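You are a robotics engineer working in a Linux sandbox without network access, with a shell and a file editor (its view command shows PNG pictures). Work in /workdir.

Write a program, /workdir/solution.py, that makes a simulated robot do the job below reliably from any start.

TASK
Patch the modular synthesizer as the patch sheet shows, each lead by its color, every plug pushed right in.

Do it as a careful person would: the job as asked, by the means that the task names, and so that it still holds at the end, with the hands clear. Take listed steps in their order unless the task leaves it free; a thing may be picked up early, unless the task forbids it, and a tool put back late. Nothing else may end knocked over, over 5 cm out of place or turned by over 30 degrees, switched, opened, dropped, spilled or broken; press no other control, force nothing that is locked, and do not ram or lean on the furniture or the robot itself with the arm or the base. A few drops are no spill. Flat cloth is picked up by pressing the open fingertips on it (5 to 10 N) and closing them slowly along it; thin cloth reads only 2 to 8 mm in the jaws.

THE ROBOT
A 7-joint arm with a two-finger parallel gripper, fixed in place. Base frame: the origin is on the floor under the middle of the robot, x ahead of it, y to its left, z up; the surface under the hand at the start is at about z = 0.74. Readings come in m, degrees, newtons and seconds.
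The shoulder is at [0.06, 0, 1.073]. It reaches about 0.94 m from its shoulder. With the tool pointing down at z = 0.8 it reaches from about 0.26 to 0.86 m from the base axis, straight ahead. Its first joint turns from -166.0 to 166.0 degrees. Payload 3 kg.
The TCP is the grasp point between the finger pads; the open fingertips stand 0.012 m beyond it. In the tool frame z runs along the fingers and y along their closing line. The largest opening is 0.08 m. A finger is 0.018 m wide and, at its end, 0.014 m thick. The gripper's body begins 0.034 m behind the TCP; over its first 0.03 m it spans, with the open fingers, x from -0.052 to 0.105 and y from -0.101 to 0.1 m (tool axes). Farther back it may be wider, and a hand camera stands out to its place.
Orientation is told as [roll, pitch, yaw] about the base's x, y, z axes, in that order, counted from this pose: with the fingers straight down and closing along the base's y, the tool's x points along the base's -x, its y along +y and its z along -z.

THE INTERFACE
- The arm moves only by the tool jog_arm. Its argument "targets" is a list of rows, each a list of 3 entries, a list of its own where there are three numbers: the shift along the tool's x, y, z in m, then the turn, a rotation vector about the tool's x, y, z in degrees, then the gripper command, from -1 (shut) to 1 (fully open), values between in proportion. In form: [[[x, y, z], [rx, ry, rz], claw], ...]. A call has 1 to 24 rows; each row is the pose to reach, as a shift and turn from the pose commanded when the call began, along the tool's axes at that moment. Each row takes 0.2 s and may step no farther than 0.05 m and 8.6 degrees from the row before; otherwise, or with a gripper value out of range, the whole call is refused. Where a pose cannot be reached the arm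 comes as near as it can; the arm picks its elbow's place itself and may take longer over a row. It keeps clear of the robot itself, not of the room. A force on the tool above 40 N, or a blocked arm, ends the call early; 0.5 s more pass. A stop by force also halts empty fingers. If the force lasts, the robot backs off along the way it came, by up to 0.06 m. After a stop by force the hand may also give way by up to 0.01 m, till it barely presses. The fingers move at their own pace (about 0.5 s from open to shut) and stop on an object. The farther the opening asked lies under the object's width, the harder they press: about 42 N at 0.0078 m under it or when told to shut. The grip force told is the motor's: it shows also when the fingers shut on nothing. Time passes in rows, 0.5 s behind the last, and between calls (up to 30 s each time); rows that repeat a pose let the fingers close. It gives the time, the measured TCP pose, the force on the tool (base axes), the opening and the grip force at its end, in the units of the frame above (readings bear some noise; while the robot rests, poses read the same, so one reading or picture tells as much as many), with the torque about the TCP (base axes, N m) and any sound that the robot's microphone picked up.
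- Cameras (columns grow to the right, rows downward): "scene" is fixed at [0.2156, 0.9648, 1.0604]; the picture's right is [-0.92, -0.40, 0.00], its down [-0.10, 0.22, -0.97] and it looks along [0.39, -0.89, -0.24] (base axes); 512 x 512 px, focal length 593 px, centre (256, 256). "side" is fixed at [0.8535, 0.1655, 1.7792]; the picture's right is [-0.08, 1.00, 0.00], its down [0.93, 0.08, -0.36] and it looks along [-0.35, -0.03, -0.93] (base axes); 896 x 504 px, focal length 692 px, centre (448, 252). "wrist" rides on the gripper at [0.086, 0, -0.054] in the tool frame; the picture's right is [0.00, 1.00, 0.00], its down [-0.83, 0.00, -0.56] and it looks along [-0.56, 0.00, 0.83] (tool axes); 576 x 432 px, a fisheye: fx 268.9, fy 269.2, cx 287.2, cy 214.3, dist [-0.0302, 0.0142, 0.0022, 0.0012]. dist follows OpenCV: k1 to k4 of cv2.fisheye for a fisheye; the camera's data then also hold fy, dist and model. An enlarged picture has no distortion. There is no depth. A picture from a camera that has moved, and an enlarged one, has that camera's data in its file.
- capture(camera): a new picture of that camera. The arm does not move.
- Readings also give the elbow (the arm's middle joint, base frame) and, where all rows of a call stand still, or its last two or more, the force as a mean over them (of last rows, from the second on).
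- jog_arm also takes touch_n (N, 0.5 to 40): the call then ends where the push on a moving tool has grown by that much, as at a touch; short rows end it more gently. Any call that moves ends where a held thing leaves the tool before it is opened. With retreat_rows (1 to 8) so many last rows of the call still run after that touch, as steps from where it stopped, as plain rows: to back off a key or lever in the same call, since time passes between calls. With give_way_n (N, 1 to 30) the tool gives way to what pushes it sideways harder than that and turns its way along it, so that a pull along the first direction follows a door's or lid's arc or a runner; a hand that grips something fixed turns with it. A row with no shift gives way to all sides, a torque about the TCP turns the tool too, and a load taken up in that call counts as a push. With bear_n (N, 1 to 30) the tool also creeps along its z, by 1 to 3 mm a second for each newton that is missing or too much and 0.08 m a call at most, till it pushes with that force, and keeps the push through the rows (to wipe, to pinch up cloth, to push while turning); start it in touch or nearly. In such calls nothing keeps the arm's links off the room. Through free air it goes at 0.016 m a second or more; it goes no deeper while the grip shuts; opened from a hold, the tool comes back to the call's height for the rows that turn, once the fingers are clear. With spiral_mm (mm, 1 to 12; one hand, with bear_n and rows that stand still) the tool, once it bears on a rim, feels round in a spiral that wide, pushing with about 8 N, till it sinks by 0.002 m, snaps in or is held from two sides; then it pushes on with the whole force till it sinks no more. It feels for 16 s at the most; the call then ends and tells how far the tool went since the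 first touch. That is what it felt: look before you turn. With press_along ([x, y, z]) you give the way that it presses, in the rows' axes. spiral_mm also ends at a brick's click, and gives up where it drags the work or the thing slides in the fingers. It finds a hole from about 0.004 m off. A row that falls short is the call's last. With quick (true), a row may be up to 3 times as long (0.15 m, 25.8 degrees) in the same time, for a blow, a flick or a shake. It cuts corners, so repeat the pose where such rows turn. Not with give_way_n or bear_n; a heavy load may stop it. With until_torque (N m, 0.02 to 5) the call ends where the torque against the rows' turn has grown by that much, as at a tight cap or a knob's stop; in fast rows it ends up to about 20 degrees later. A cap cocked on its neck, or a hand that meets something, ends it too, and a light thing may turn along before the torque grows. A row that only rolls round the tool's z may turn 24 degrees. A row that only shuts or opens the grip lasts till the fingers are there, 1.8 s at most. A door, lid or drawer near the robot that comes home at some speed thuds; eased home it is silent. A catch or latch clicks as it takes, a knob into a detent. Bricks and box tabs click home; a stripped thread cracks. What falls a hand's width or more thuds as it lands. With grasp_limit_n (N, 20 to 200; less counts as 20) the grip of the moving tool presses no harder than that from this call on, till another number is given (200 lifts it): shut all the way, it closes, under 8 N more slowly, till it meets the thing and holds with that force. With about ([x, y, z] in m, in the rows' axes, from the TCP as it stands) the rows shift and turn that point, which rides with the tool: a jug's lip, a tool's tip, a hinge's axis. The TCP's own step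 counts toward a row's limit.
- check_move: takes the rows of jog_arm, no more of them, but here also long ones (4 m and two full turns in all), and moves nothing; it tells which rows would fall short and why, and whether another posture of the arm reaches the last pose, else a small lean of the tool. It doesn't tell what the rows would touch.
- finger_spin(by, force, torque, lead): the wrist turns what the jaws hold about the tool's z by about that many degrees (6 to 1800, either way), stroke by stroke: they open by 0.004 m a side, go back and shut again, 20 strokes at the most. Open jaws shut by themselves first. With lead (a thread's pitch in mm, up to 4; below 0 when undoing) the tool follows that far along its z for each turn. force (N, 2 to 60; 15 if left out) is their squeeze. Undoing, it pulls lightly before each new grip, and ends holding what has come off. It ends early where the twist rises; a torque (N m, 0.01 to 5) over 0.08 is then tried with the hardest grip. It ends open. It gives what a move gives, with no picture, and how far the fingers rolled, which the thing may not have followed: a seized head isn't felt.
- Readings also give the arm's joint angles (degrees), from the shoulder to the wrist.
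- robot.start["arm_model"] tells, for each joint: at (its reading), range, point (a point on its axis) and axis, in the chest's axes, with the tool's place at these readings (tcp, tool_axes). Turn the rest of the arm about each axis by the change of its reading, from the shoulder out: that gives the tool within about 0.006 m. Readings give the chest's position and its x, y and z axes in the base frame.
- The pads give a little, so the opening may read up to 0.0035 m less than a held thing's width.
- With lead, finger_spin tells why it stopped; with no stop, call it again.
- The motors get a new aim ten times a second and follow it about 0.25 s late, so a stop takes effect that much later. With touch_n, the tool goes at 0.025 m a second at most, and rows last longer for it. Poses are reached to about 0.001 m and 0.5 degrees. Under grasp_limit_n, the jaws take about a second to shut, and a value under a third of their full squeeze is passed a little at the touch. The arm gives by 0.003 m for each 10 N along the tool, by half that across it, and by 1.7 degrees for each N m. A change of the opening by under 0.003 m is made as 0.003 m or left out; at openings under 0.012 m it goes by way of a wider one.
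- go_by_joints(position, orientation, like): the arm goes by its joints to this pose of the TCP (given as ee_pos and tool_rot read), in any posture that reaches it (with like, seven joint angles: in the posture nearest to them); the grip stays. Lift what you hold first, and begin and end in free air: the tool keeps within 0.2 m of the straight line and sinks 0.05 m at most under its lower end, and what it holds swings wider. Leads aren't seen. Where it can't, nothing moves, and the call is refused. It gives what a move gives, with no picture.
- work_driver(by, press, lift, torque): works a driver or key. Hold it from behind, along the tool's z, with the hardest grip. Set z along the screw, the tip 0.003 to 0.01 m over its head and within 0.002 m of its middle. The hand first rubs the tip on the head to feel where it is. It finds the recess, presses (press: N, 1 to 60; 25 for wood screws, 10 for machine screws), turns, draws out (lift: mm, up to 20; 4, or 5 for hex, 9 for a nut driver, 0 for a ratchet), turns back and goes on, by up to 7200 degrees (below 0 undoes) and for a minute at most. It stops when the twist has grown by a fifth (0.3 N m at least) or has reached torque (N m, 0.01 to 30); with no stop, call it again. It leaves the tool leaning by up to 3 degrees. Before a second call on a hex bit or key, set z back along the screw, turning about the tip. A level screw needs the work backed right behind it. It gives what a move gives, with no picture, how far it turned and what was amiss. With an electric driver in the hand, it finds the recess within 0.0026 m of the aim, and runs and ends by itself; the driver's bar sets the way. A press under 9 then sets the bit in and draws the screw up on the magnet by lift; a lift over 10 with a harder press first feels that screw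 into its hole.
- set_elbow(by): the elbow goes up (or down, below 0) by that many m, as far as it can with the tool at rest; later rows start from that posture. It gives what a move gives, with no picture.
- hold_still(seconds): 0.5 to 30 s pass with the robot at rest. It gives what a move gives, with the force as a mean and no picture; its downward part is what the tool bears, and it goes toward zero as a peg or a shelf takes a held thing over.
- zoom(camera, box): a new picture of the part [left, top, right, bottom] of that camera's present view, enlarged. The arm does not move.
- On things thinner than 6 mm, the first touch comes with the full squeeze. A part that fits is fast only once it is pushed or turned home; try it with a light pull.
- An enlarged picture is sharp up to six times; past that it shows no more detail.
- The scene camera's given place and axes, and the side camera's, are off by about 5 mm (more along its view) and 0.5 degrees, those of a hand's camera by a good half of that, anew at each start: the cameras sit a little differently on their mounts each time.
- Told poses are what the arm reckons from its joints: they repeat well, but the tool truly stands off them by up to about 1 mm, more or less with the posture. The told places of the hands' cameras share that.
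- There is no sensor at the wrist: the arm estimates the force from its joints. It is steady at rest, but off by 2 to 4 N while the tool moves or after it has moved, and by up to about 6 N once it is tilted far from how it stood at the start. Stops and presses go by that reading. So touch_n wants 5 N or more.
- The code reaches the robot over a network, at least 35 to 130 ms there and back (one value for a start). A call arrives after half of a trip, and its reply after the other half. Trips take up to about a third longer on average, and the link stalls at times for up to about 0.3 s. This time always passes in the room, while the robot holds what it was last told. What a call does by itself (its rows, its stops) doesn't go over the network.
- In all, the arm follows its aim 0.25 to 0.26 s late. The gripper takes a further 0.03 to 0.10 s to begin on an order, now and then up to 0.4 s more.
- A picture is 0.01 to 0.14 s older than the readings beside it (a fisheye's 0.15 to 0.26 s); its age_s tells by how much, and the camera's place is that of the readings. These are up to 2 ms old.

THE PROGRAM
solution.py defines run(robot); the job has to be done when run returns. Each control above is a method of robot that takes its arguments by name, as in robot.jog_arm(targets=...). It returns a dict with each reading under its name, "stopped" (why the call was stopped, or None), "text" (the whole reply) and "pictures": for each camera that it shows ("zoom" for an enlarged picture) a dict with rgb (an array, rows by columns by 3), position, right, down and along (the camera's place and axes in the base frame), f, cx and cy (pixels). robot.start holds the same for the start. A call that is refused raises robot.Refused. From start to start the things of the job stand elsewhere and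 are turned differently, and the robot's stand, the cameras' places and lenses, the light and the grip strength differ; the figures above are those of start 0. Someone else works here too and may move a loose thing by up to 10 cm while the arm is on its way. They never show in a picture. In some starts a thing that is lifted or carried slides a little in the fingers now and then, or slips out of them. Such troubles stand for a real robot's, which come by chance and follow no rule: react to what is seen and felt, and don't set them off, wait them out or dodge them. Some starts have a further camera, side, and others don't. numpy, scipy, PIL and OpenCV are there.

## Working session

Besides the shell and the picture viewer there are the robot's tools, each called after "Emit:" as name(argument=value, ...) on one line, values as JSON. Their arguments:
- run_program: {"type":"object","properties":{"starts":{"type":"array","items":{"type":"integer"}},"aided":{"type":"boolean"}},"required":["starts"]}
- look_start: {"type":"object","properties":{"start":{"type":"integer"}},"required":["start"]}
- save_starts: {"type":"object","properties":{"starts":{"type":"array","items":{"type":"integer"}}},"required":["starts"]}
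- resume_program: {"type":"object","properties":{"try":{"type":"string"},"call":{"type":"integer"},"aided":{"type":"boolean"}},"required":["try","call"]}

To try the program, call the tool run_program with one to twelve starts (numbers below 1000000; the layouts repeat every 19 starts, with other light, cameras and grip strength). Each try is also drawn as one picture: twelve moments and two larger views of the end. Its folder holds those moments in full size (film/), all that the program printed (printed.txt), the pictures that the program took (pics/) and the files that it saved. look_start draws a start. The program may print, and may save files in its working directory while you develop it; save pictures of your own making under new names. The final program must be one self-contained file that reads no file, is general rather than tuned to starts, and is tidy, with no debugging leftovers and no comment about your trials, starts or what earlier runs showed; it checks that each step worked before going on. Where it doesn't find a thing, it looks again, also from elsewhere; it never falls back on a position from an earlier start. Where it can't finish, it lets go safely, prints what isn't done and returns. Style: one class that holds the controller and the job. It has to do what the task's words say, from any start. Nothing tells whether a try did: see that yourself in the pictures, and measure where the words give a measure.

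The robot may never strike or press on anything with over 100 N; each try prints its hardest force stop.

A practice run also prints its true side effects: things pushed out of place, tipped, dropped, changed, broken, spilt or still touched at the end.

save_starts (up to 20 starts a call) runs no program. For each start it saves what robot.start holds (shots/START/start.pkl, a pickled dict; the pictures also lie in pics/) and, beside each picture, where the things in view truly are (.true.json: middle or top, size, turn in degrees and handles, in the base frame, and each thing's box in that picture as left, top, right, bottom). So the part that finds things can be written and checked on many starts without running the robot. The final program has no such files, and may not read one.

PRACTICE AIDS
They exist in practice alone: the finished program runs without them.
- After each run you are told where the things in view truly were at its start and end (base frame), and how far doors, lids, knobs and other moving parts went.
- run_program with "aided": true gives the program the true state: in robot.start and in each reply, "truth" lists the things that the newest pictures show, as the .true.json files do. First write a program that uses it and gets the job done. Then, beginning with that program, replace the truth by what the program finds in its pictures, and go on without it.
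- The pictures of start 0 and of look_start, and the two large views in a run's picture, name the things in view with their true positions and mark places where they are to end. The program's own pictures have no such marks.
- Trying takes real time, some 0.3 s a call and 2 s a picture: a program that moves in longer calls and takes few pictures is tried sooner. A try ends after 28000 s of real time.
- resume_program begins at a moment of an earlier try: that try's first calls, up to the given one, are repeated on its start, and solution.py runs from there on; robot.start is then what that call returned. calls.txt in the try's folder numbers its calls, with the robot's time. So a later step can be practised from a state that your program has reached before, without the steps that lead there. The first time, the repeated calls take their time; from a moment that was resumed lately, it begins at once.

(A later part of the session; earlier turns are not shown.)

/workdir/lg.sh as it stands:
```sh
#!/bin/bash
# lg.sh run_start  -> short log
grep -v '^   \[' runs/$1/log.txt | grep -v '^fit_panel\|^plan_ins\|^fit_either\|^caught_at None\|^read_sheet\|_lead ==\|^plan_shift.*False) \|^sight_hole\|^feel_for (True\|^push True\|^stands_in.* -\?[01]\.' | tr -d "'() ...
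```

```bash
cd /workdir; cat src/p6_insert.py src/p4_plug.py
```

```text
    # ------------------------------------------------------------------ pushing plugs in

    def first_way(self, grasp, lean, jack, side, out):
        """The way for a lead's first plug: it lifts the lead and lands the other plug before the case."""
        height = self.TABLE_Z + self.HANG
        v = np.clip(self.JACKS[jack][1] + 0.03 * side, -0.14, 0.14)
        over = np.r_[self.from_panel(-np.clip(self.from_edge(self.from_panel(0, v)) - 0.08, 0.125, out), v)[:2], height]
        droop = 0.09 * self.panel_axes()[0]     # the free plug hangs this far behind the held one
        points = np.array(self.route(np.r_[grasp[0][:2], height] + droop, over)) - droop
        axes = self.attitude(self.case[3], lean)
        return [self.above(grasp, 0.04), (points[0], grasp[1])] + [(point, axes) for point in points[1:]]

    def second_way(self, grasp, axes, jack, first):
        """The way for a lead's second plug: up and back, so that the loop comes to lie behind the jacks."""
        u, v = self.JACKS[jack]
        between = (v + self.JACKS[first][1]) / 2
        back = max(b for b in (0.0, 0.03, 0.06) if b == 0 or self.is_free(
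            [(self.from_panel(b, between, 0.11), axes)], 0.05))
        return [self.above(grasp, 0.04), self.above(grasp, 0.1), (self.from_panel(u, between, 0.18), axes),
                (self.from_panel(u + back, between, 0.13), axes)]

    def plan_insertion(self, plug, jack, first=None, side=0):
        """A grasp and a way that take a plug to a jack, or None; first is the jack with the other plug."""
        best = (0.06, None)
        for out, turn, lean in itertools.product((0.16,) if first else (0.16, 0.125), (0.0, 0.2, -0.2, 0.45, -0.45),
                                                 (0.66, 0.78, 0.56)):
            grasp = self.grasp_pose(plug, lean)
            tip = (plug[0] - self.PIN * plug[1] - grasp[0]) @ grasp[1]
            axes = self.attitude(self.case[3] + turn, lean - np.pi / 2)
            home = (self.from_panel(*self.JACKS[jack], -self.PIN) - axes @ tip, axes)
            if best[0] > 0.12 or not self.is_free([grasp, home]):
                continue
            way = self.second_way(grasp, axes, jack, first) if first else self.first_way(grasp, lean, jack, side, out)
            poses = self.in_steps(way + [self.above(home, self.PIN + 0.035)])
            course, room = self.plan([home, *poses[::-1], grasp, self.above(grasp, self.OVER)])
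            if room - 0.1 * abs(turn) > best[0] and self.is_free(poses):
                best = (room - 0.1 * abs(turn), (grasp, course[-1], poses, course[-3:0:-1]))
        return best[1]

    def sight_hole(self, jack):
        """Where a jack is as seen from just above it; only errors across the line of sight show."""
        hole = self.from_panel(*self.JACKS[jack])
        picture = self.zoom(hole + np.outer((-0.055, 0.055), self.panel_axes()[1]))
        seen = self.sight_jacks(picture, 0.006)
        if not seen:
            return None
        error = np.r_[np.median([seen[name] - self.JACKS[name] for name in seen], axis=0), 0] @ self.panel_axes()
        sight = self.unit(hole - picture["position"])
        return hole + error - (error @ sight) * sight

    def sight_tip(self, colour, front, axis):
        """The held plug's tip in the tool frame; None if the plug has turned in the fingers."""
        position, axes = self.pose
        held = (position + axes @ front, axes @ axis)
        picture = self.zoom(held[0] + np.outer((-0.022, 0.046), held[1]))
        turned, share = self.fit_plug([picture], colour, held, (0.003, 0.001, 0.001, 0.005, 0.15), axes[:, 1])
        if share > 0.4 and turned[1] @ held[1] < np.cos(0.3):
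            return None
        seen, share = self.fit_plug([picture], colour, held, (0.003, 0.001, 0.0001, 0.005, 0.002), axes[:, 1])
        seen = seen if share > 0.3 else held
        return (seen[0] - self.PIN * seen[1] - position) @ axes

    def move_tip(self, tip, point, axes, **options):
        """Moves a point of the tool frame to a place; returns the height at which it ends."""
        self.jog(point - self.pose[1] @ tip, axes, **options)
        return (self.pose[0] + self.pose[1] @ tip)[2]

    def feel_for(self, hole, tip):
        """Feels for a hole with the pin's tip; tells whether the pin has sunk into it."""
        axes = self.pose[1]
        for u, v in ((0, 0), (1.8, 0), (-1.8, 0), (3.6, 0), (-3.6, 0), (0.9, 1.5), (-0.9, -1.5), (-0.9, 1.5),
                     (0.9, -1.5), (5.4, 0), (-5.4, 0)):
            aim = hole + (v * axes[:, 1] - u * self.unit(axes[:, 0] * (1, 1, 0))) / 1000
            self.move_tip(tip, aim + 0.004 * self.UP, axes, step=0.015, rest=2)
            self.move_tip(tip, aim + 0.003 * self.UP, axes, rest=2)
            if self.move_tip(tip, aim - 0.007 * self.UP, axes, step=0.001, rest=2, touch_n=7) < hole[2] - 0.0025:
                return True
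            self.jog(self.pose[0] + 0.006 * self.UP)
        return False

    def push(self, floor):
        """Pushes straight down, harder by steps but not below that height; tells whether a plug snapped in."""
        for depth in [self.pose[0][2] - floor + 0.003] + [0.002] * 8:
            whole = self.jog(self.pose[0] - depth * self.UP, step=0.001, rest=2)
            snapped = "snap" in self.state["text"]
            if snapped or not whole or self.pose[0][2] < floor or self.state["wrist_force"][2] > 34:
                break
        self.jog(self.pose[0] + 0.00022 * max(0, self.state["wrist_force"][2] - 3) * self.UP, rest=2)
        return snapped

    def put_aside(self, colour, plug, grasp, jack):
        """Takes the held plug from over the panel, back along its way at first, to a free spot before the case."""
        self.jog(self.pose[0] + 0.05 * self.UP, step=0.005)
        v = self.JACKS[jack][1]
        second = colour in self.seated.values()
        near = self.from_panel(-0.15, v - (0 if second else 0.12 * np.sign(v)), -self.CASE_HEIGHT)
        others = [] if second else [self.from_panel(-0.14, v, -self.CASE_HEIGHT)]
        spots = self.ready(self.parking_spots(colour, near, *others, gap=0.07), self.LEANING * second)
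        for _ in range(3):
            self.glide(*self.trail.pop())
            for spot in spots:
                end = self.release_pose(plug, grasp, spot)
                poses = self.in_steps([self.pose, self.above(end, 0.14), self.above(end, 0.04)])[1:]
                course, _ = self.plan([*poses, end], from_here=True)
                if course and self.is_free([*poses, end]):
                    self.carry(poses, course)
                    self.last_seen[colour] = end[0]
                    return self.lay_down(end)
        return None

    def insert(self, colour, plug, jack, way):
        """Takes a lying plug and pushes it into a jack."""
        grasp, joints, poses, course = way
        rising = sum(np.allclose(pose[0][:2], grasp[0][:2]) for pose in poses)
        plug = self.take(colour, plug, grasp, joints)
        if self.state["opening"] > 0.0125:
            raise self.Trouble("the fingers got more than the plug")
        grasp = position, axes = self.pose
        front, axis = (plug[0] - position) @ axes * (1, 0, 1), self.unit(plug[1] @ axes * (1, 0, 1))
        self.jog(position + 0.04 * self.UP)
        self.carry(poses[1:rising], course[1:rising], gently=True)
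        self.carry(poses[rising:], course[rising:])
        self.settle()
        hole, tip = self.sight_hole(jack), self.sight_tip(colour, front, axis)
        if hole is None or tip is None or not self.feel_for(hole, tip):
            self.put_aside(colour, plug, grasp, jack)
            raise self.Trouble("the plug did not find its jack")
        if self.push((hole - self.pose[1] @ tip)[2] - self.PIN - 0.002):
            self.firm.add(jack)
        self.set_opening(self.GAP)
        self.seated[jack], self.trail = colour, []
        self.last_seen[colour] = self.from_panel(-0.15, self.JACKS[jack][1], -self.CASE_HEIGHT)
        position, axes = self.pose
        self.jog(position - 0.04 * axes[:, 2], step=0.01)
        self.jog(position - 0.045 * axes[:, 2] + 0.08 * self.UP)
        if jack not in self.firm:
            self.make_sure(jack)

    def press_home(self, jack):
        """Shuts the fingertips on a standing plug's boot and presses on the shoulder of its barrel."""
        for turn, pitch in itertools.product((0, 0.4, -0.4), (-0.15, 0.15, -0.45)):
            axes = self.attitude(self.case[3] + turn, pitch)
            grasp = (self.from_panel(*self.JACKS[jack], 0.036) - 0.012 * axes[:, 2], axes)
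            start = (grasp[0] + 0.07 * self.UP - 0.03 * self.level(self.case[3] + turn), axes)
            course, room = self.plan([start, grasp])
            if room > 0.1 and self.hand_clearance(*grasp) > 0.002:
                self.set_opening(self.GAP)
                self.travel(start, course[0])
                self.jog(*grasp, step=0.005, rest=2, touch_n=10)
                self.set_opening(0.0)
                if 0.002 < self.state["opening"] < 0.013:
                    self.push(grasp[0][2] - 0.011)
                    self.firm.add(jack)
                self.set_opening(self.GAP)
                self.jog(*start, step=0.015)
                return

    def make_sure(self, jack):
        """Looks at the plug in a jack, and presses it home as long as it stands proud."""
        colour, spot = self.seated[jack], self.from_panel(*self.JACKS[jack])
        for turn in (0.3, -0.3, 0.0, 0.7, -0.7, 0.0):
            self.look_at(spot + 0.015 * self.UP, 0.22, self.case[3] + turn, -0.4)
            picture = self.zoom(spot + np.outer((-0.02, 0.05), self.UP))
            proud = self.stands_in(picture, colour, jack)
            if proud is None and jack in self.sight_jacks(picture, 0.003, among=[jack]):
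                del self.seated[jack]
                self.firm.discard(jack)
                raise self.Trouble(f"its plug was not in {jack}")
            if proud is not None and proud < 0.0022 and jack in self.firm:
                self.sure.add(jack)
                return
            if proud is not None:
                self.press_home(jack)
        raise self.Trouble(f"its plug was not seen to be right in {jack}")

    # ------------------------------------------------------------------ seeing plugs

    def outline(self, front, axis, eye):
        """Points on the outline of a plug's coloured body as it is seen from the eye."""
        sight = eye - front
        toward = self.unit(sight - (sight @ axis) * axis)
        side = np.cross(axis, toward)
        along, radius = self.PROFILE.T[..., None]
        lean = radius / (sight @ toward)
        middle = front + along * axis + radius * lean * toward
        angle = np.radians([20, 35, 50, 62, 118, 130, 145, 160])[:, None]
        rim = front + 0.005 * (np.cos(angle) * side + np.sin(angle) * toward * np.sign(sight @ axis))
        return np.r_[middle + radius * side, middle - radius * side, rim]

    def outside(self, picture, colour, points):
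        """How far points are seen outside the patches of a colour, and the size of a pixel there."""
        if colour not in picture:
            mask = self.colour_mask(picture["rgb"], colour)
            depth = ndimage.distance_transform_edt(~mask) - ndimage.distance_transform_edt(mask)
            picture[colour] = cv2.GaussianBlur((depth - 0.5 * np.sign(depth)).astype(np.float32), (0, 0), 1)
        size = (points - picture["position"]) @ picture["along"] / picture["f"]
        pixels = np.moveaxis(self.project(picture, points), -1, 0)[::-1]
        return ndimage.map_coordinates(picture[colour], pixels, order=1, mode="nearest") * size, size

    def fit_plug(self, pictures, colour, guess, spread, side=None):
        """Fits a plug's pose to its outlines; also tells the share of the outline that agrees.

        spread is how far the guess may be off: along the axis, sideways, in the third direction,
        and in angle toward these two.
        """
        front, axis = guess
        side = self.unit(np.cross(self.UP, axis) if side is None else side - (side @ axis) * axis)
        frame = np.array([axis, side, np.cross(axis, side)])
        eyes = [self.camera_frame(picture)[0] for picture in pictures]

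        def pose(change):
            change = change[:5] * spread
            turned = self.unit(axis + change[3:] @ frame[1:])
            return front + change[:3] @ frame + self.HOLD * (axis - turned), turned

        def misses(change):
            gaps = [self.outside(picture, colour, self.outline(*pose(change), eye))
                    for picture, eye in zip(pictures, eyes)]
            return np.concatenate([gap - 0.5 * change[5] * size for gap, size in gaps])

        def costs(change, scale):
            gaps = misses(change)
            return np.r_[np.sign(gaps) * np.sqrt(np.log1p((gaps / scale) ** 2)) / 0.7, change]

        grain = 0.00005 + 0.7 * max(self.outside(picture, colour, front[None])[1][0] for picture in pictures)
        change = np.zeros(6)
        for scale in (0.002, 0.0007, 1.5 * grain):
            change = least_squares(costs, change, args=(scale,), method="lm", diff_step=1e-4, max_nfev=200).x
        return pose(change), float(np.mean(np.abs(misses(change)) < min(0.0002 + 2 * grain, 0.0008)))

    def top_view(self, picture, middle, half, cell=0.001):
        """A grid of points at the height of lying plugs, their colours, and which of them are in view."""
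        x, y = np.mgrid[-half:half:cell, -half:half:cell]
        points = np.stack([middle[0] + x, middle[1] + y, np.full_like(x, self.TABLE_Z + self.BARREL)], -1)
        return points, self.rectify(picture, points), self.in_view(picture, points, 2)

    def at_height(self, picture, points, z):
        """Where the lines of sight to points pass that height."""
        eye = self.camera_frame(picture)[0]
        return eye + (points - eye) * (eye[2] - z) / (eye[2] - points[..., 2:])

    @staticmethod
    def long_axis(points):
        """The middle of a cloud of points and the direction in which it is longest."""
        return points.mean(0), np.linalg.svd(points - points.mean(0), full_matrices=False)[2][0]

    def seated_plugs(self, colour):
        """Points along the seated plugs of a colour."""
        return [self.from_panel(*self.JACKS[jack], h) for jack, held in self.seated.items() if held == colour
                for h in (0.005, 0.015, 0.025)]

    def plug_spots(self, picture, colour, middle):
        """The middles of the thick patches of a colour that may be loose plugs."""
        points, rgb, seen = self.top_view(picture, middle, 0.3)
        depth = ndimage.distance_transform_edt(self.colour_mask(rgb, colour, 2) & seen)
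        labels, _ = ndimage.label(depth > 3.7)
        spots = []
        for label, window in enumerate(ndimage.find_objects(labels), 1):
            inside = labels[window] == label
            core = points[window][inside]
            if not (15 < len(core) < 1500 and 4.5 < depth[window][inside].max() < 14):
                continue
            centre = core.mean(0)
            u, v, _ = self.to_panel(centre)
            if self.from_edge(centre) > -0.03 and u < 0.22 and abs(v) < 0.65 and not any(
                    np.linalg.norm(self.at_height(picture, centre, plug[2]) - plug) < 0.009
                    for plug in self.seated_plugs(colour)):
                spots.append(centre)
        return spots

    def zoom_plug(self, centre):
        return self.zoom(centre + 0.04 * np.r_[np.eye(3), -np.eye(3)])

    def fit_either_way(self, pictures, colour, centre, axis):
        fits = [self.fit_plug(pictures, colour, (centre - 0.013 * way, way), (0.005, 0.005, 0.005, 0.4, 0.4))
                for way in (axis, -axis)]
        return max(fits, key=lambda fit: fit[1])

    def measure_plug(self, picture, colour, centre):
        """The plug that a thick patch shows, however it lies, found by looking from two more sides."""
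        aim = self.at_height(picture, centre, self.TABLE_Z + 0.025)
        pictures = [picture]
        for turn in (0.7, -0.7):
            self.look_at(aim, 0.24, self.case[3] + turn, 0.05)
            pictures.append(self.zoom(aim + 0.05 * np.r_[np.eye(3), -np.eye(3)]))
        x, y, z = np.mgrid[-0.021:0.021:0.0015, -0.021:0.021:0.0015, 0.002:0.1:0.0015]
        points = self.at_height(picture, centre, self.TABLE_Z + z[..., None]) + np.stack([x, y, 0 * z], -1)
        gaps = np.sort([self.outside(view, colour, points)[0] for view in pictures], axis=0)
        loose = np.min([np.linalg.norm(points - p, axis=-1) for p in self.seated_plugs(colour)] or [1], 0) > 0.012
        fits = [(None, 0.0)]
        for gap in gaps[-1], gaps[-2]:      # one of the views may be hidden
            labels, count = ndimage.label((gap < -0.0037) & loose)
            for label in range(1, count + 1):
                core = points[labels == label]
                views = [view for view in pictures if self.outside(view, colour, core)[0].mean() < -0.002]
                if len(core) > 20 and len(views) > 1 and np.hypot(x, y)[labels == label].min() < 0.005:
                    fits.append(self.fit_either_way(views, colour, *self.long_axis(core)))
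            plug, share = max(fits, key=lambda fit: fit[1])
            if share > 0.7:
                return plug
        return None

    def crowded(self, picture, plug):
        """Whether other plugs or cables take up the room for the fingers beside a plug."""
        front, axis = plug
        along, across = np.mgrid[-11:12, -27:28] * 0.001
        side = self.unit(np.cross(self.UP, axis))
        rgb = self.rectify(picture, front + (self.HOLD + along)[..., None] * axis + across[..., None] * side)
        taken = np.any([self.colour_mask(rgb, colour, 2) for colour in self.HUES], axis=0)
        return max(taken[across > 0.0095].mean(), taken[across < -0.0095].mean())

    def find_plugs(self, colour, count):
        """One or more loose plugs of a colour, and how crowded each is."""
        views = [(self.from_panel(u, v, -self.CASE_HEIGHT), pitch) for u, v, pitch in (
            (-0.12, 0, 0.2), (-0.05, -0.33, 0.3), (-0.05, 0.33, 0.3), (-0.08, -0.12, -0.1), (-0.08, 0.12, -0.1),
            (0.05, -0.45, 0.3), (0.05, 0.45, 0.3), (0.07, 0, 0.55))]
        if colour in self.last_seen:
            views.insert(0, (self.last_seen[colour] + 0.02 * self.panel_axes()[0], 0.25))
        for place, pitch in views:
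            plugs, crowding = [], []
            try:
                self.look_at(place, 0.32, self.case[3], pitch)
                wide = self.capture()
                spots = sorted(self.plug_spots(wide, colour, place), key=lambda spot: np.linalg.norm(spot - place))
                if spots and colour not in self.last_seen:
                    self.last_seen[colour] = spots[0]
                for spot, picture in [(spot, self.zoom_plug(spot)) for spot in spots[:count + 1]]:
                    plug = len(plugs) < count and self.measure_plug(picture, colour, spot)
                    if plug and all(np.linalg.norm(self.middle(plug) - self.middle(p)) > 0.01 for p in plugs):
                        plugs.append(plug)
                        crowding.append(self.crowded(picture, plug))
            except self.Trouble:
                pass
            if plugs:
                self.last_seen[colour] = np.mean([self.middle(plug) for plug in plugs], axis=0)
                self.overview = wide
                return plugs, crowding
        raise self.Trouble("no loose plug was found")

    def trace_lead(self, colour):
        """A grid of points round a lead in the overview, and which of them each colour covers."""
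        points, rgb, seen = self.top_view(self.overview, self.last_seen[colour], 0.25)
        seen &= self.case_distance(points) > 0
        seen &= self.case_distance(self.at_height(self.overview, points, self.case[2])) > 0
        masks = {}
        for each in self.HUES:
            labels, _ = ndimage.label(self.colour_mask(rgb, each, 2, 0.13) & seen, np.ones((3, 3)))
            masks[each] = (labels > 0) & (np.bincount(labels.ravel())[labels] > 60)
        return points, masks

    def caught_at(self, colour):
        """Where a lead goes under the case, and how much of it is there; None if it lies clear."""
        points, masks = self.trace_lead(colour)
        outlines, _ = cv2.findContours(masks[colour].astype(np.uint8), cv2.RETR_LIST, cv2.CHAIN_APPROX_NONE)
        hidden = self.LEAD - sum(cv2.arcLength(cv2.approxPolyDP(line, 2, True), True) for line in outlines) / 2000
        points = points[masks[colour]]
        tops = self.at_height(self.overview, points, self.case[2])
        touching = np.minimum(self.case_distance(points), self.case_distance(tops)) < 0.004
        if touching.any() and (hidden > 0.028 or self.snags[colour]):
            return points[touching].mean(0), hidden
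        return None

    def cable_piece(self, colour):
        """A bit of a lead's cable with room beside it, posed like a plug; or None.

        It lies near the table's edge if the lead hangs over that, and else near a plug.
        """
        points, masks = self.trace_lead(colour)
        inside = self.from_edge(points)
        if (masks[colour] & (inside < -0.002)).sum() > 10:
            off = 3 * inside
        else:
            from_plug = ndimage.distance_transform_edt(ndimage.distance_transform_edt(masks[colour]) < 4) / 1000
            off = np.where(from_plug > 0.03, 0.7 * np.abs(from_plug - 0.06), 1)
        taken = ndimage.uniform_filter(np.any(list(masks.values()), axis=0).astype(float), 45)
        usable = masks[colour] & (off < 1) & (self.case_distance(points) > 0.03) & (inside > 0.012)
        if not usable.any():
            return None
        best = points[usable][np.argmin((taken + off)[usable])]
        middle, axis = self.long_axis(points[masks[colour] & (np.linalg.norm(points - best, axis=-1) < 0.01)])
        axis = axis if axis @ self.panel_axes()[0] > 0 else -axis
        return self.lying(middle, np.arctan2(axis[1], axis[0]))

    def stands_in(self, picture, colour, jack):
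        """How far a plug of that colour stands proud of a jack, or None if none is seen in it."""
        spot = self.from_panel(*self.JACKS[jack])
        side = np.cross(self.UP, spot - picture["position"])
        (front, _), share = self.fit_plug([picture], colour, (spot, self.UP), (0.004, 0.001, 0.0003, 0.01, 0.005), side)
        return front[2] - spot[2] if share > 0.5 else None
```

```bash
cd /workdir; cat src/p0_head.py src/dev.py
```

```text
"""Patches a modular synthesizer as its patch sheet shows.

Lengths are in metres and angles in radians. The panel frame has its origin in the middle of the
front panel, u toward the back of the case, v to its left and h up. A plug's pose is the middle
of its barrel's front face and the unit axis from there to the tail.
"""
import collections
import contextlib
import itertools

import cv2
import numpy as np
from scipy import ndimage
from scipy.optimize import least_squares, minimize
from scipy.spatial.transform import Rotation


class Patcher:
    """The controller and the job."""

    UP = np.array([0.0, 0.0, 1.0])
    TOOL_DOWN = np.diag([-1.0, 1.0, -1.0])
    TABLE_Z = 0.74

    CASE_HALF = np.array([0.074, 0.205])
    CASE_HEIGHT = 0.047
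    FRONT_FOOT = (-0.05, 0.17)
    CHEEK = 0.1975
    MODULE_WIDTH = 0.076
    JACKS = {
        "SEQUENCER PITCH": (0.0, 0.171), "SEQUENCER CLOCK": (-0.04, 0.171),
        "SEQUENCER GATE": (-0.04, 0.133), "OSCILLATOR PITCH": (0.0, 0.095),
        "OSCILLATOR RAMP": (0.0, 0.057), "OSCILLATOR PULSE": (-0.04, 0.057),
        "ENVELOPE GATE": (-0.04, 0.019), "ENVELOPE OUT": (-0.04, -0.019),
        "FILTER IN": (0.0, -0.057), "FILTER CUTOFF": (-0.04, -0.057),
        "FILTER OUT": (0.0, -0.095), "AMPLIFIER IN": (0.0, -0.133),
        "AMPLIFIER LEVEL": (-0.04, -0.133), "AMPLIFIER OUT": (-0.04, -0.171),
    }

    HUES = {"red": 2, "yellow": 46, "green": 129, "blue": 224, "purple": 269}

    DIAGRAM_SCALE = 1.05
    DIAGRAM_HEIGHT = 0.13
    SHEET_LEAN = np.radians(30)
    SHEET_BOX = ((-0.2, -0.215, -0.1), (0.105, 0.215, 0.0))

    # A plug's outline as (distance behind the barrel's front face, radius).
    PROFILE = np.array([(s, 6.0) for s in (1.5, 3, 4.5, 6, 10, 14, 18, 21, 23)]
                       + [(25, 5.55), (26, 5.1), (27, 4.65), (29.5, 3.43), (31.5, 3.21), (33.5, 2.99),
                          (35.5, 2.77)]) / 1000
    BARREL = 0.006
    PIN = 0.014
    TAIL = 0.037
    LEAD = 0.41     # a lead's length without its pins
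    HOLD = 0.017    # how far behind the front face the pads take the barrel
    OVER = 0.065    # how high over a grasp the hand takes its last look
    HANG = 0.345    # how high a plug has to be held for the rest of its lead to hang free
    LEANING = 0.47  # the tilt of a plug that stands on its pin, held up by the arch of its cable
    GAP = 0.023     # the opening with which the fingers pass a plug

    # Points on the hull of the hand and wrist, without the fingers, in the tool frame.
    HAND = np.array(
        [(x, y, z) for x, z in ((-0.02, -0.034), (0.0, -0.034), (0.02, -0.034), (-0.024, -0.06), (0.024, -0.06),
                                (-0.03, -0.09), (0.03, -0.09)) for y in np.linspace(-0.1, 0.1, 26)]
        + [(x, y, z) for x, z in ((-0.052, -0.043), (-0.052, -0.066), (-0.052, -0.09), (0.05, -0.065),
                                  (0.074, -0.062), (0.098, -0.046), (0.111, -0.066))
           for y in (-0.017, 0.0, 0.017)]
        + [(r * np.cos(a), r * np.sin(a), z) for r, z in ((0.044, -0.107), (0.055, -0.15), (0.06, -0.21))
           for a in np.arange(8) * np.pi / 4])
    MAST = np.array([-0.16, 0.17])

    class Trouble(Exception):
        """A step that did not work."""

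    class Snag(Trouble):
        """A lead that is held fast."""

    def __init__(self, robot):
        self.robot = robot
        self.state = robot.start
        self.opening = robot.start["opening"]
        self.lens = robot.start["pictures"]["wrist"]
        self.mount = np.zeros(6)    # error of the wrist camera's place and axes, in its own axes
        self.white = np.ones(3)     # the colour of grey things in the wrist camera
        self.case = None            # x, y, z and heading of the panel frame
        self.sheet = None           # origin and axes of the diagram on the sheet
        self.edge = None            # outward normal and offset of the table's front edge
        self.seated = {}            # jack name -> colour of the plug in it
        self.firm = set()           # the jacks whose plugs have snapped in or borne the hardest push
        self.sure = set()           # the jacks whose plugs have also been seen to be right in
        self.case_home = None       # where the case stood before it was moved off a lead
        self.last_seen = {}         # colour -> where its loose plugs lay
        self.overview = None        # the last wide picture of loose plugs
        self.pulls = collections.Counter()      # colour -> tries to get its lead from under the case
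        self.shifts = collections.Counter()     # colour -> how often its second plug was laid anew
        self.snags = collections.Counter()      # colour -> how often its lead did not come along
        self.barred = collections.deque(maxlen=4)   # postures that the arm could not get to
        self.trail = []             # the poses and postures through which the held plug has come

        model = robot.start["arm_model"]
        chest = np.array(robot.start["chest axes"]).T
        origin = np.array(robot.start["chest position"])
        self.joint_zero = np.radians(model["at"])
        self.joint_range = np.radians(model["range"])
        self.joint_points = np.array(model["point"]) @ chest.T + origin
        self.joint_axes = self.unit(np.array(model["axis"]) @ chest.T)
        self.tool_zero = (chest @ model["tcp"] + origin, chest @ np.array(model["tool_axes"]).T)
        self.random = np.random.default_rng(0)
        self.seeds = self.random.uniform(*self.joint_range.T, (200, 7))
        self.seeds[:, 1:3] = self.seeds[:, 1:3] * 0.5 + (0.5, 0)

    # ------------------------------------------------------------------ geometry

    @staticmethod
    def unit(vectors):
        return vectors / np.maximum(np.linalg.norm(vectors, axis=-1, keepdims=True), 1e-12)

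    @staticmethod
    def level(heading):
        """The level unit vector with that heading."""
        return np.array([np.cos(heading), np.sin(heading), 0.0])

    @classmethod
    def attitude(cls, heading, pitch=0.0, roll=0.0):
        """Tool axes; a positive pitch leans the wrist toward the heading, away from the camera."""
        return Rotation.from_euler("xyz", [roll, pitch, heading]).as_matrix() @ cls.TOOL_DOWN

    @staticmethod
    def between(first, last, step, turn):
        """Evenly spaced poses after the first one, up to the last."""
        shift = last[0] - first[0]
        spin = Rotation.from_matrix(first[1].T @ last[1]).as_rotvec()
        count = int(np.ceil(max(np.linalg.norm(shift) / step, np.linalg.norm(spin) / turn, 1e-6)))
        return [(first[0] + shift * k / count, first[1] @ Rotation.from_rotvec(spin * k / count).as_matrix())
                for k in range(1, count + 1)]

    def panel_axes(self, case=None):
        heading = (self.case if case is None else case)[3]
        return np.array([self.level(heading), self.level(heading + np.pi / 2), self.UP])

    def from_panel(self, u, v, h=0.0, case=None):
        case = self.case if case is None else case
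        return case[:3] + np.stack(np.broadcast_arrays(u, v, h), -1) @ self.panel_axes(case)

    def to_panel(self, points):
        return (points - self.case[:3]) @ self.panel_axes().T

    @staticmethod
    def box_distance(points, low, high):
        outside = np.maximum(np.subtract(low, points), np.subtract(points, high))
        return np.linalg.norm(np.maximum(outside, 0), axis=-1) + np.minimum(outside.max(-1), 0)

    def case_distance(self, points):
        """Level distance of points from the case."""
        return self.box_distance(self.to_panel(points)[..., :2], -self.CASE_HALF, self.CASE_HALF)

    def clearance(self, points, loops=False):
        """Distance of points from the case, its knobs, the seated plugs and the sheet.

        With loops, the room that the patched leads take up counts too.
        """
        if self.case is None:
            return points[..., 2] - (self.TABLE_Z + 0.2)
        local = self.to_panel(points)
        boxes = [((*-self.CASE_HALF, -1), (*self.CASE_HALF, 0.003)), ((0.025, -0.19, -1), (0.045, 0.19, 0.014))]
        for u, v in map(self.JACKS.get, self.seated):
            boxes.append(((u, v - 0.01, -1), (0.15, v + 0.01, 0.08)) if loops else
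                         ((u - 0.005, v - 0.005, -1), (u + 0.005, v + 0.005, 0.04)))
        gaps = [self.box_distance(local, *box) for box in boxes]
        if self.sheet is None:
            gaps.append(self.box_distance(local, (0.15, -0.4, -1), (1, 0.4, 0.25)))
        else:
            gaps.append(self.box_distance((points - self.sheet[0]) @ self.sheet[1].T, *self.SHEET_BOX))
        return np.min(gaps, axis=0)

    def hand_clearance(self, position, axes, loops=False):
        """Least distance of the hand from the things; the fingertips alone may be at a top."""
        fingers = [(x, side * (self.GAP / 2 + width), z) for x in (-0.009, 0.009) for side in (-1, 1)
                   for width, z in ((0.0, 0.012), (0.014, 0.012), (0.019, -0.015))]
        points = np.asarray(position)[..., None, :] + np.r_[self.HAND, fingers] @ np.swapaxes(axes, -1, -2)
        points[..., len(self.HAND):, 2] += 0.005
        over_table = points[..., 2].min(-1) - self.TABLE_Z
        return np.minimum(self.clearance(points, loops).min(-1), over_table)



# ======================= dev harness =======================
import time, pickle, traceback, json
LOG = open('log.txt', 'w')
def log(*a):
    print(*a, file=LOG); LOG.flush()
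def r4(x, n=4): return np.round(np.asarray(x, float), n).tolist()
class Proxy:
    def __init__(s, robot):
        s._r = robot; s.start = robot.start; s.Refused = robot.Refused; s.n = 0; s.truth = None; s.t = 0
    def __getattr__(s, name):
        f = getattr(s._r, name)
        def g(**kw):
            s.n += 1
            try: o = f(**kw)
            except s.Refused as e:
                log(f'   [{s.n}] {name} REFUSED {e} {str(kw)[:0] + str([r4(v, 2) for v in kw.values()]) if name[0] == "g" else ""}'); s.n -= 1; raise
            if 'truth' in o: s.truth = o['truth']
            s.t = o.get('t', s.t)
            if name in ('jog_arm', 'go_by_joints'):
                heard = [l for l in o['text'].split('\n') if l.startswith('heard')]
                log(f"   [{s.n}] {name[:3]} t{o['t']} p{o['ee_pos']} r{o['tool_rot']} F{o['wrist_force']} op{o['opening']} q{np.round(o['joint angles']).astype(int).tolist()}", (o['stopped'] or '')[:60], *heard)
            elif name in ('capture', 'zoom'):
                log(f'   [{s.n}] {name}')
            return o
        return g
def trace(name, show=lambda s, a, r: ''):
    f = getattr(Patcher, name)
    def g(s, *a, **k):
        t = time.process_time()
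        try: r = f(s, *a, **k)
        except Patcher.Trouble as e:
            log(f'{name} TROUBLE {e}'); raise
        log(f'{name} {show(s, a, r)} ' + (f'cpu{time.process_time()-t:.0f}' if time.process_time()-t > 3 else ''))
        return r
    setattr(Patcher, name, g)
trace('fit_panel', lambda s, a, r: (r, [len(f) for _, f in a[0]], r4(s.case), r4(s.mount * 1000, 1)))
def pl(s, plug):
    a = plug[1] @ s.panel_axes().T
    return f"{np.round(s.to_panel(s.middle(plug)) * 1000).astype(int).tolist()} hd{np.degrees(np.arctan2(a[1], a[0])):.0f} tl{np.degrees(np.arcsin(a[2])):.0f}"
def true_err(s, colour, plug):
    T = [t for t in (s.robot.truth or []) if t['name'] == colour + ' patch plug']
    if not T: return ''
    c = plug[0] + 0.0115 * plug[1]; t = min(T, key=lambda t: np.linalg.norm(t['centre'] - c))
    return f"err{r4((np.array(t['centre']) - c) @ s.panel_axes().T * 1000, 1)} T{90 - t.get('tilt', 0)}"
trace('find_plugs', lambda s, a, r: (a[0], [pl(s, p) + f' cr{c:.2f} ' + true_err(s, a[0], p) for p, c in zip(r[0], r[1])]))
trace('caught_at', lambda s, a, r: r and (r4(s.to_panel(r[0]), 3), round(r[1], 3)))
def att(s, R): return np.round(Rotation.from_matrix(s.panel_axes() @ R @ s.TOOL_DOWN).as_euler('xyz', degrees=True)).astype(int).tolist()
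trace('take', lambda s, a, r: (a[0], att(s, a[2][1]), pl(s, r), true_err(s, a[0] or '', r)))
trace('plan_insertion', lambda s, a, r: (pl(s, a[0]), a[1], r is not None))
trace('plan_shift', lambda s, a, r: (pl(s, a[0]), '->', pl(s, a[1]), a[3] and 'high' or a[2] is not None and r4(a[2] @ s.panel_axes().T, 2), r is not None))
trace('feel_for', lambda s, a, r: (r, att(s, s.pose[1])))
trace('push', lambda s, a, r: r)
_attempt = Patcher.attempt
class Enough(BaseException): pass
LIMIT = 5
def attempt(s, *a):
    ok = _attempt(s, *a)
    s.bad = getattr(s, 'bad', 0) + (not ok)
    if s.bad >= LIMIT: raise Enough()
    return ok
Patcher.attempt = attempt
trace('move_case', lambda s, a, r: r4(a))
trace('put_aside'); trace('stir'); trace('press_home'); trace('put_case_back'); trace('unfold', lambda s, a, r: r)
trace('cable_piece', lambda s, a, r: r and pl(s, r))
trace('sight_hole', lambda s, a, r: (a[0], r is not None and r4((s.to_panel(r) - np.r_[s.JACKS[a[0]], 0]) * 1000, 1)))
def tip_err(s, a, r):
    T = [t for t in (s.robot.truth or []) if t['name'] == a[0] + ' patch plug']
    if not T or r is None: return r is not None
    t = min(T, key=lambda t: np.linalg.norm(t['centre'] - s.pose[0]))
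    return r4((np.array(t['centre']) - 0.0255 * s.UP - s.pose[0] - s.pose[1] @ r) @ s.panel_axes().T * 1000, 1), 'T', t.get('tilt')
trace('sight_tip', tip_err)
trace('stands_in', lambda s, a, r: (a[1:], r and round(float(r) * 1000, 2)))
trace('fit_either_way', lambda s, a, r: (len(a[0]), pl(s, r[0]), round(r[1], 2), true_err(s, a[1], r[0])))
trace('read_sheet', lambda s, a, r: len(r))
trace('find_case', lambda s, a, r: r4(s.case))
for name in ('begin_lead', 'finish_lead'): trace(name, lambda s, a, r: '=' * 10)
def run(robot):
    s = Patcher(Proxy(robot))
    try: s.run()
    except Enough: log('GAVE UP')
    finally: log('END', s.robot.t, 'cpu', time.process_time())
```

```bash
cd /workdir; ./lg.sh 026_start11 170; ls runs/026_start11 runs/026_start11/film; ls runs/026_start11/pics | wc -l
```

```text
find_case [0.4739 0.5452 0.787 0.6506] 
find_plugs blue [[-170 141 -41] hd1 tl0 cr0.00 [-171 179 -41] hd1 tl0 cr0.00] 
caught_at [-0.076 0.163 -0.041] 0.17 
move_case [1.0 0.0465] 
find_case [0.5093 0.5141 0.787 0.6928] 
find_plugs blue [[-167 232 -41] hd-2 tl0 cr0.00 [-168 194 -41] hd-2 tl0 cr0.00] 
caught_at [-0.055 0.194 -0.041] 0.083 
plan_shift [-167 232 -41] hd-2 tl0 -> [-188 354 -41] hd-0 tl0 [0.02 0.14 0.05] True 
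take blue [0 0 -2] [-166 232 -41] hd-2 tl0 
find_plugs blue [[-196 353 -41] hd-29 tl0 cr0.00 [-168 194 -40] hd-2 tl0 cr0.00] 
caught_at [-0.06 0.197 -0.041] 0.05 
plan_shift [-196 353 -41] hd-29 tl0 -> [-256 216 -41] hd-0 tl0 [-0.13 -0.15 0.06] True 
take blue [0 0 -29] [-196 353 -41] hd-29 tl0 
begin_lead TROUBLE the lead did not come along
find_plugs blue [[-168 194 -40] hd-2 tl0 cr0.00 [-201 354 -41] hd-58 tl0 cr0.00] 
caught_at [-0.066 0.201 -0.041] 0.048 
move_case [1.0 0.035] 
find_case [0.5356 0.4913 0.787 0.7459] 
find_plugs blue [[-164 239 -41] hd-3 tl0 cr0.00 [-185 397 -41] hd-52 tl1 cr0.00] 
take blue [0 37 -3] [-164 239 -41] hd-3 tl0 
sight_tip [0.6 -1.1 -1.0] T 3 
put_aside  
begin_lead TROUBLE the plug did not find its jack
cable_piece [-155 17 -41] hd46 tl0 
caught_at [-0.076 0.03 -0.041] 0.042 
stir  
find_plugs blue [[-163 -45 -34] hd15 tl21 cr0.00 [-205 -79 -41] hd81 tl0 cr0.00] 
take blue [0 38 81] [-206 -80 -41] hd81 tl0 
sight_tip [0.9 -1.2 -0.2] T 1 
put_aside  
begin_lead TROUBLE the plug did not find its jack
find_plugs blue [[-171 62 -33] hd5 tl25 cr0.00 [-147 -114 -29] hd-13 tl32 cr0.00] 
take blue [0 6 -13] [-147 -113 -29] hd-13 tl32 
sight_tip [0.7 -1.4 -0.1] T 1 
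put_aside  
begin_lead TROUBLE the plug did not find its jack
cable_piece [-175 15 -41] hd56 tl0 
plan_shift [-175 15 -41] hd56 tl0 -> [-202 111 -41] hd0 tl0 False True 
take None [0 0 56] [-175 15 -41] hd56 tl0  
stir  
move_case [-1.0 0.06] 
find_case [0.5041 0.5366 0.787 0.6831] 
move_case [-1.0 0.0246] 
find_case [0.4925 0.5554 0.787 0.6655] 
put_case_back  cpu5
find_plugs yellow [[-37 -266 -40] hd-8 tl-0 cr0.10 [-37 -298 -41] hd-4 tl0 cr0.07] 
plan_shift [-37 -298 -41] hd-4 tl0 -> [-189 -259 -41] hd0 tl0 False True 
take yellow [8 0 -4] [-37 -298 -41] hd-5 tl0 
find_plugs yellow [[-189 -259 -41] hd-5 tl1 cr0.00 [-167 -194 -41] hd-22 tl0 cr0.00] 
take yellow [0 37 -5] [-189 -259 -41] hd-5 tl0 
sight_tip [1.3 -0.9 0.1] T 3 
find_plugs yellow [[-137 165 -33] hd-11 tl24 cr0.00] 
take yellow [0 14 -11] [-137 165 -33] hd-11 tl24 
sight_tip [1.5 -1.5 -0.0] T 1 
find_plugs red [[-155 -308 -41] hd-22 tl-0 cr0.00 [-169 -343 -41] hd-22 tl0 cr0.00] 
take red [0 38 -22] [-154 -308 -41] hd-22 tl0 
sight_tip [0.6 -0.1 -0.5] T 1 
find_plugs red [[-129 -74 -30] hd29 tl29 cr0.23] 
plan_shift [-129 -74 -30] hd29 tl29 -> [-145 89 -31] hd0 tl27 high True 
take red [0 -29 29] [-131 -74 -31] hd28 tl31 
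find_plugs red [[-138 83 -35] hd-46 tl20 cr0.00] 
plan_shift [-138 83 -35] hd-46 tl20 -> [-146 59 -31] hd0 tl27 high True 
take red [0 0 -46] [-138 83 -35] hd-46 tl21 
find_plugs red [[-141 55 -33] hd-32 tl24 cr0.00] 
take red [0 8 -32] [-141 56 -33] hd-32 tl25 
sight_tip [0.5 -0.6 0.2] T 2 
find_plugs blue [[-194 -39 -38] hd62 tl8 cr0.16 [-272 -48 -38] hd48 tl-10 cr0.00] 
take blue [0 47 48] [-272 -48 -38] hd47 tl-9 
sight_tip [0.8 -1.0 -0.5] T 2 
find_plugs blue [[-165 -135 -40] hd6 tl2 cr0.00] 
take blue [0 35 6] [-163 -130 -41] hd-2 tl0 
sight_tip [-1.5 -0.8 0.6] T 17 
feel_for False [0 -52 0] 
put_aside  
finish_lead TROUBLE the plug did not find its jack
GAVE UP
END 1210.6 cpu 49.999320749
runs/026_start11:
calls.txt
film
film.png
log.txt
pics
printed.txt
solution.py

runs/026_start11/film:
00_0s.png
01_35s.png
02_84s.png
03_122s.png
04_196s.png
05_273s.png
06_424s.png
07_586s.png
08_722s.png
09_848s.png
10_1044s.png
11_1211s.png
402
```

```bash
cd /workdir; grep -n -v '^   \[' runs/026_start11/log.txt | grep -n 'sight_hole\|fit_panel\|move_case\|sight_tip' | cut -c1-200 | head -40; cat runs/026_start11/printed.txt; cat src/p3_synth.py | sed -n 1,150p
```

```text
1:4:fit_panel (14, [14], [0.4739, 0.5452, 0.787, 0.6506], [0.0, 0.0, 0.0, 0.0, 0.0, 0.0]) 
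2:5:fit_panel (14, [14], [0.4739, 0.5452, 0.787, 0.6506], [0.0, 0.0, 0.0, 0.0, 0.0, 0.0]) 
4:23:fit_panel (54, [7, 7, 7, 6, 6, 7, 7, 7], [0.4776, 0.5467, 0.787, 0.6505], [-1.5, 0.4, -2.8, -6.6, -5.1, 0.3]) 
10:64:move_case [1.0, 0.0465] 
12:69:fit_panel (5, [5], [0.4853, 0.5433, 0.787, 0.6926], [-1.5, 0.4, -2.8, -6.6, -5.1, 0.3]) 
13:70:fit_panel (5, [5], [0.4853, 0.5433, 0.787, 0.6926], [-1.5, 0.4, -2.8, -6.6, -5.1, 0.3]) 
14:74:fit_panel (14, [14], [0.5093, 0.5141, 0.787, 0.6928], [-1.5, 0.4, -2.8, -6.6, -5.1, 0.3]) 
15:75:fit_panel (14, [14], [0.5093, 0.5141, 0.787, 0.6928], [-1.5, 0.4, -2.8, -6.6, -5.1, 0.3]) 
35:191:move_case [1.0, 0.035] 
37:196:fit_panel (4, [5], [0.5101, 0.5192, 0.787, 0.7446], [-1.5, 0.4, -2.8, -6.6, -5.1, 0.3]) 
38:197:fit_panel (3, [4], [0.5101, 0.5193, 0.787, 0.7457], [-1.5, 0.4, -2.8, -6.6, -5.1, 0.3]) 
39:201:fit_panel (11, [14], [0.5356, 0.4913, 0.787, 0.7456], [-1.5, 0.4, -2.8, -6.6, -5.1, 0.3]) 
40:202:fit_panel (11, [13], [0.5356, 0.4913, 0.787, 0.7459], [-1.5, 0.4, -2.8, -6.6, -5.1, 0.3]) 
47:246:sight_hole ('AMPLIFIER IN', False) 
48:248:sight_tip ([0.6, -1.1, -1.0], 'T', 3) 
59:310:sight_hole ('FILTER OUT', False) 
60:312:sight_tip ([0.9, -1.2, -0.2], 'T', 1) 
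68:369:sight_hole ('AMPLIFIER IN', False) 
69:371:sight_tip ([0.7, -1.4, -0.1], 'T', 1) 
77:417:move_case [-1.0, 0.06] 
78:421:fit_panel (0, [1], [0.5356, 0.4913, 0.787, 0.7459], [-1.5, 0.4, -2.8, -6.6, -5.1, 0.3]) 
79:422:fit_panel (0, [0], [0.5356, 0.4913, 0.787, 0.7459], [-1.5, 0.4, -2.8, -6.6, -5.1, 0.3]) 
80:426:fit_panel (14, [14], [0.5042, 0.5366, 0.787, 0.6831], [-1.5, 0.4, -2.8, -6.6, -5.1, 0.3]) 
81:427:fit_panel (14, [14], [0.5041, 0.5366, 0.787, 0.6831], [-1.5, 0.4, -2.8, -6.6, -5.1, 0.3]) 
83:439:move_case [-1.0, 0.0246] 
84:443:fit_panel (0, [2], [0.5041, 0.5366, 0.787, 0.6831], [-1.5, 0.4, -2.8, -6.6, -5.1, 0.3]) 
85:444:fit_panel (0, [0], [0.5041, 0.5366, 0.787, 0.6831], [-1.5, 0.4, -2.8, -6.6, -5.1, 0.3]) 
86:448:fit_panel (14, [14], [0.4925, 0.5554, 0.787, 0.6655], [-1.5, 0.4, -2.8, -6.6, -5.1, 0.3]) 
87:449:fit_panel (14, [14], [0.4925, 0.5554, 0.787, 0.6655], [-1.5, 0.4, -2.8, -6.6, -5.1, 0.3]) 
104:536:sight_hole ('OSCILLATOR PITCH', [-0.2, 1.2, -0.5]) 
105:538:sight_tip ([1.3, -0.9, 0.1], 'T', 3) 
113:589:sight_hole ('SEQUENCER PITCH', [0.0, 0.5, 0.0]) 
114:591:sight_tip ([1.5, -1.5, -0.0], 'T', 1) 
124:649:sight_hole ('OSCILLATOR RAMP', [-0.1, 0.3, -0.3]) 
125:651:sight_tip ([0.6, -0.1, -0.5], 'T', 1) 
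160:783:sight_hole ('FILTER IN', [-0.1, 0.7, -0.4]) 
161:785:sight_tip ([0.5, -0.6, 0.2], 'T', 2) 
174:856:sight_hole ('FILTER OUT', [-0.1, 1.0, -0.4]) 
175:858:sight_tip ([0.8, -1.0, -0.5], 'T', 2) 
183:904:sight_hole ('AMPLIFIER IN', [-0.1, 0.7, -0.3]) 
blue lead: the lead did not come along
blue lead: the plug did not find its jack
blue lead: the plug did not find its jack
blue lead: the plug did not find its jack
blue lead: the plug did not find its jack
    # ------------------------------------------------------------------ the synthesizer

    def stripes(self, u, v):
        """The panel's pattern of light and dark modules, and where it holds."""
        light = ((np.abs(u) < 0.064) & (np.abs(v) < 0.19) & (np.round(v / self.MODULE_WIDTH) % 2 == 0)
                 & (np.hypot(u - 0.037, v % (self.MODULE_WIDTH / 2) - 0.019) > 0.011))
        return light.astype(np.float32), (np.abs(u) < 0.07) & (np.abs(v) < 0.204)

    def guess_case(self, picture):
        """The panel frame that best fits the pattern of modules in a wide picture."""
        cell = 0.007
        x, y = np.meshgrid(np.arange(-0.6, 1.2, cell), np.arange(-1.1, 1.1, cell), indexing="ij")
        points = np.stack([x, y, np.full_like(x, self.TABLE_Z + self.CASE_HEIGHT)], -1)
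        seen = self.in_view(picture, points)
        shade = np.log(self.brightness(self.rectify(picture, points)) + 8)
        shade = cv2.GaussianBlur(np.where(seen, shade - np.median(shade[seen]), 0).astype(np.float32), (0, 0), 0.7)
        dx, dy = np.mgrid[-31:32, -31:32] * cell
        bearing, radius = np.arctan2(y, x), np.hypot(x, y)
        best = (-1, None)
        for heading in np.radians(np.arange(-180, 180, 5)):
            c, s = np.cos(heading), np.sin(heading)
            light, inside = self.stripes(dx * c + dy * s, dy * c - dx * s)
            pattern = np.where(inside, light - light[inside].mean(), 0).astype(np.float32)
            window, count = inside.astype(np.float32), inside.sum()
            spread = cv2.filter2D(shade * shade, -1, window) - cv2.filter2D(shade, -1, window) ** 2 / count
            score = cv2.filter2D(shade, -1, pattern / np.linalg.norm(pattern)) / np.sqrt(spread + 0.05 * count)
            score *= (np.cos(bearing - heading) > 0.1) & (radius > 0.3) & (radius < 1.0)
            at = np.unravel_index(score.argmax(), score.shape)
            if score[at] > best[0]:
                best = (score[at], np.r_[points[at], heading])
        return best

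    def sight_jacks(self, picture, reach, among=None):
        """The free jacks that a picture shows near their expected places, with their (u, v) in it."""
        cell, half = 0.0003, 24
        radius = np.hypot(*np.mgrid[-half:half + 1, -half:half + 1]) * cell
        span = half + int(reach / cell)
        du, dv = np.mgrid[-span:span + 1, -span:span + 1] * cell
        found = {}
        for name in among or [name for name in self.JACKS if name not in self.seated]:
            u, v = self.JACKS[name]
            if not self.in_view(picture, self.from_panel(u, v), 20):
                continue
            ground = 135 if round(v / self.MODULE_WIDTH) % 2 == 0 else 30
            pattern = np.select([radius < 0.0024, radius < 0.0053], [25, 85], ground).astype(np.float32)
            patch = self.brightness(self.rectify(picture, self.from_panel(u + du, v + dv)))
            score = cv2.matchTemplate(patch, cv2.GaussianBlur(pattern, (0, 0), 1.5), cv2.TM_CCOEFF_NORMED)
            i, j = np.unravel_index(score.argmax(), score.shape)
            if score[i, j] > 0.72 and 0 < min(i, j) and max(i, j) < len(score) - 1:
                peaks = [(a - c) / (2 * (a - 2 * b + c)) for a, b, c in (score[i - 1:i + 2, j], score[i, j - 1:j + 2])]
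                found[name] = (u, v) + (np.array([i, j]) + peaks + half - span) * cell
        return found

    def fit_panel(self, views, with_mount=False):
        """Fits the panel frame, and the camera's mount, to sighted jacks; tells how many agree."""
        views = [(picture, np.array([self.JACKS[name] for name in found]),
                  self.project(picture, self.from_panel(*np.transpose(list(found.values())))))
                 for picture, found in views if found]
        if sum(len(spots) for _, spots, _ in views) < 3:
            return 0
        first = np.r_[self.case, self.mount]
        spread = np.array([0.05, 0.05, 0.0, 0.2] + [0.004] * 6)
        free = 10 if with_mount else 4

        def unpack(change):
            return np.split(first + np.r_[change, np.zeros(10 - free)] * spread, [4])

        def misses(change):
            case, mount = unpack(change)
            gaps = []
            for picture, spots, pixels in views:
                jacks = self.from_panel(*spots.T, case=case)
                size = np.linalg.norm(jacks - picture["position"], axis=1, keepdims=True) / picture["f"]
                gaps.append((self.project(picture, jacks, mount) - pixels) * size)
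            return np.concatenate(gaps)

        change = np.zeros(free)
        for scale in (10, 2):
            change = least_squares(lambda c: np.r_[misses(c).ravel() / 0.0003, c], change,
                                   loss="cauchy", f_scale=scale).x
        agree = int((np.linalg.norm(misses(change), axis=1) < 0.002).sum())
        if agree >= 3:
            self.case, self.mount = unpack(change)
        return agree

    def confirm_case(self, picture):
        """Refines the panel frame on the jacks in a picture; tells whether enough of them agree."""
        before = self.case
        for reach in (0.016, 0.004):
            agree = self.fit_panel([(picture, self.sight_jacks(picture, reach))])
        free = [spot for name, spot in self.JACKS.items() if name not in self.seated]
        if agree < max(3, 0.4 * self.in_view(picture, self.from_panel(*np.transpose(free)), 20).sum()):
            self.case = before
            return False
        return True

    def find_case(self):
        """Finds the synthesizer, looking round the table until its jacks confirm it."""
        bearing = np.arctan2(*self.pose[0][1::-1])
        for turn in (None, 0.0, -0.6, 0.6, -1.2, 1.2):
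            if turn is not None:
                self.case = None
                self.look_at(0.62 * self.level(bearing + turn) + self.TABLE_Z * self.UP, 0.55, bearing + turn, 0)
            picture = self.capture()
            score, guess = self.guess_case(picture)
            if score < 0.35:
                continue
            self.case = guess
            self.look_at(self.from_panel(0, 0), 0.33, guess[3], 0.1)
            picture = self.capture()
            self.case = self.guess_case(picture)[1]
            if self.confirm_case(picture):
                return
        raise self.Trouble("the synthesizer was not found")

    def check_case(self):
        """Makes sure that the synthesizer stands where it did, or finds it again."""
        self.set_opening(0.08)
        self.look_at(self.from_panel(0, 0), 0.3, self.case[3], 0.15)
        picture = self.capture()
        errors = [np.linalg.norm(spot - self.JACKS[name]) for name, spot in self.sight_jacks(picture, 0.004).items()]
        if sum(error < 0.0015 for error in errors) < max(2, 0.6 * len(errors)) and not self.confirm_case(picture):
            self.find_case()

    def calibrate(self):
        """Measures the camera's mount and the panel frame from several sides."""
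        views, wide = [], []
        for v, distance, turn, pitch in ((0.0, 0.30, 0.0, 0.3), (0.08, 0.22, 0.7, 0.2),
                                         (-0.08, 0.22, -0.7, 0.2), (0.0, 0.3, 0.0, -0.25)):
            self.look_at(self.from_panel(-0.03, v), distance, self.case[3] + turn, pitch)
            wide.append(self.capture())
            for side in (-0.09, 0.09):
                picture = self.zoom(self.from_panel(-0.02, side + np.array([-0.1, 0.1])))
                views.append((picture, self.sight_jacks(picture, 0.008)))
        if self.fit_panel(views, with_mount=True) < 20:
            raise self.Trouble("the camera could not be calibrated on the jacks")
        self.study_table(wide)

    def study_table(self, pictures):
        """Takes the white balance from the table top and finds its front edge."""
        cell = 0.002
        u, v = np.meshgrid(np.arange(-0.55, -0.085, cell), np.arange(-0.4, 0.4, cell), indexing="ij")
        points = self.from_panel(u, v, -self.CASE_HEIGHT)
        tops = [self.rectify(picture, points) for picture in pictures]
        self.white = np.median(np.array(tops)[:, (u > -0.15) & (np.abs(v) < 0.2)], axis=(0, 1))
        self.white /= self.white.mean()
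        steps = []
        for picture, top in zip(pictures, tops):
            step = np.abs(ndimage.gaussian_filter(np.log(self.brightness(top) + 8), (1, 3), order=(1, 0)))
            steps.append(np.where(self.in_view(picture, points, 3), np.minimum(step, 0.02), np.nan))
```

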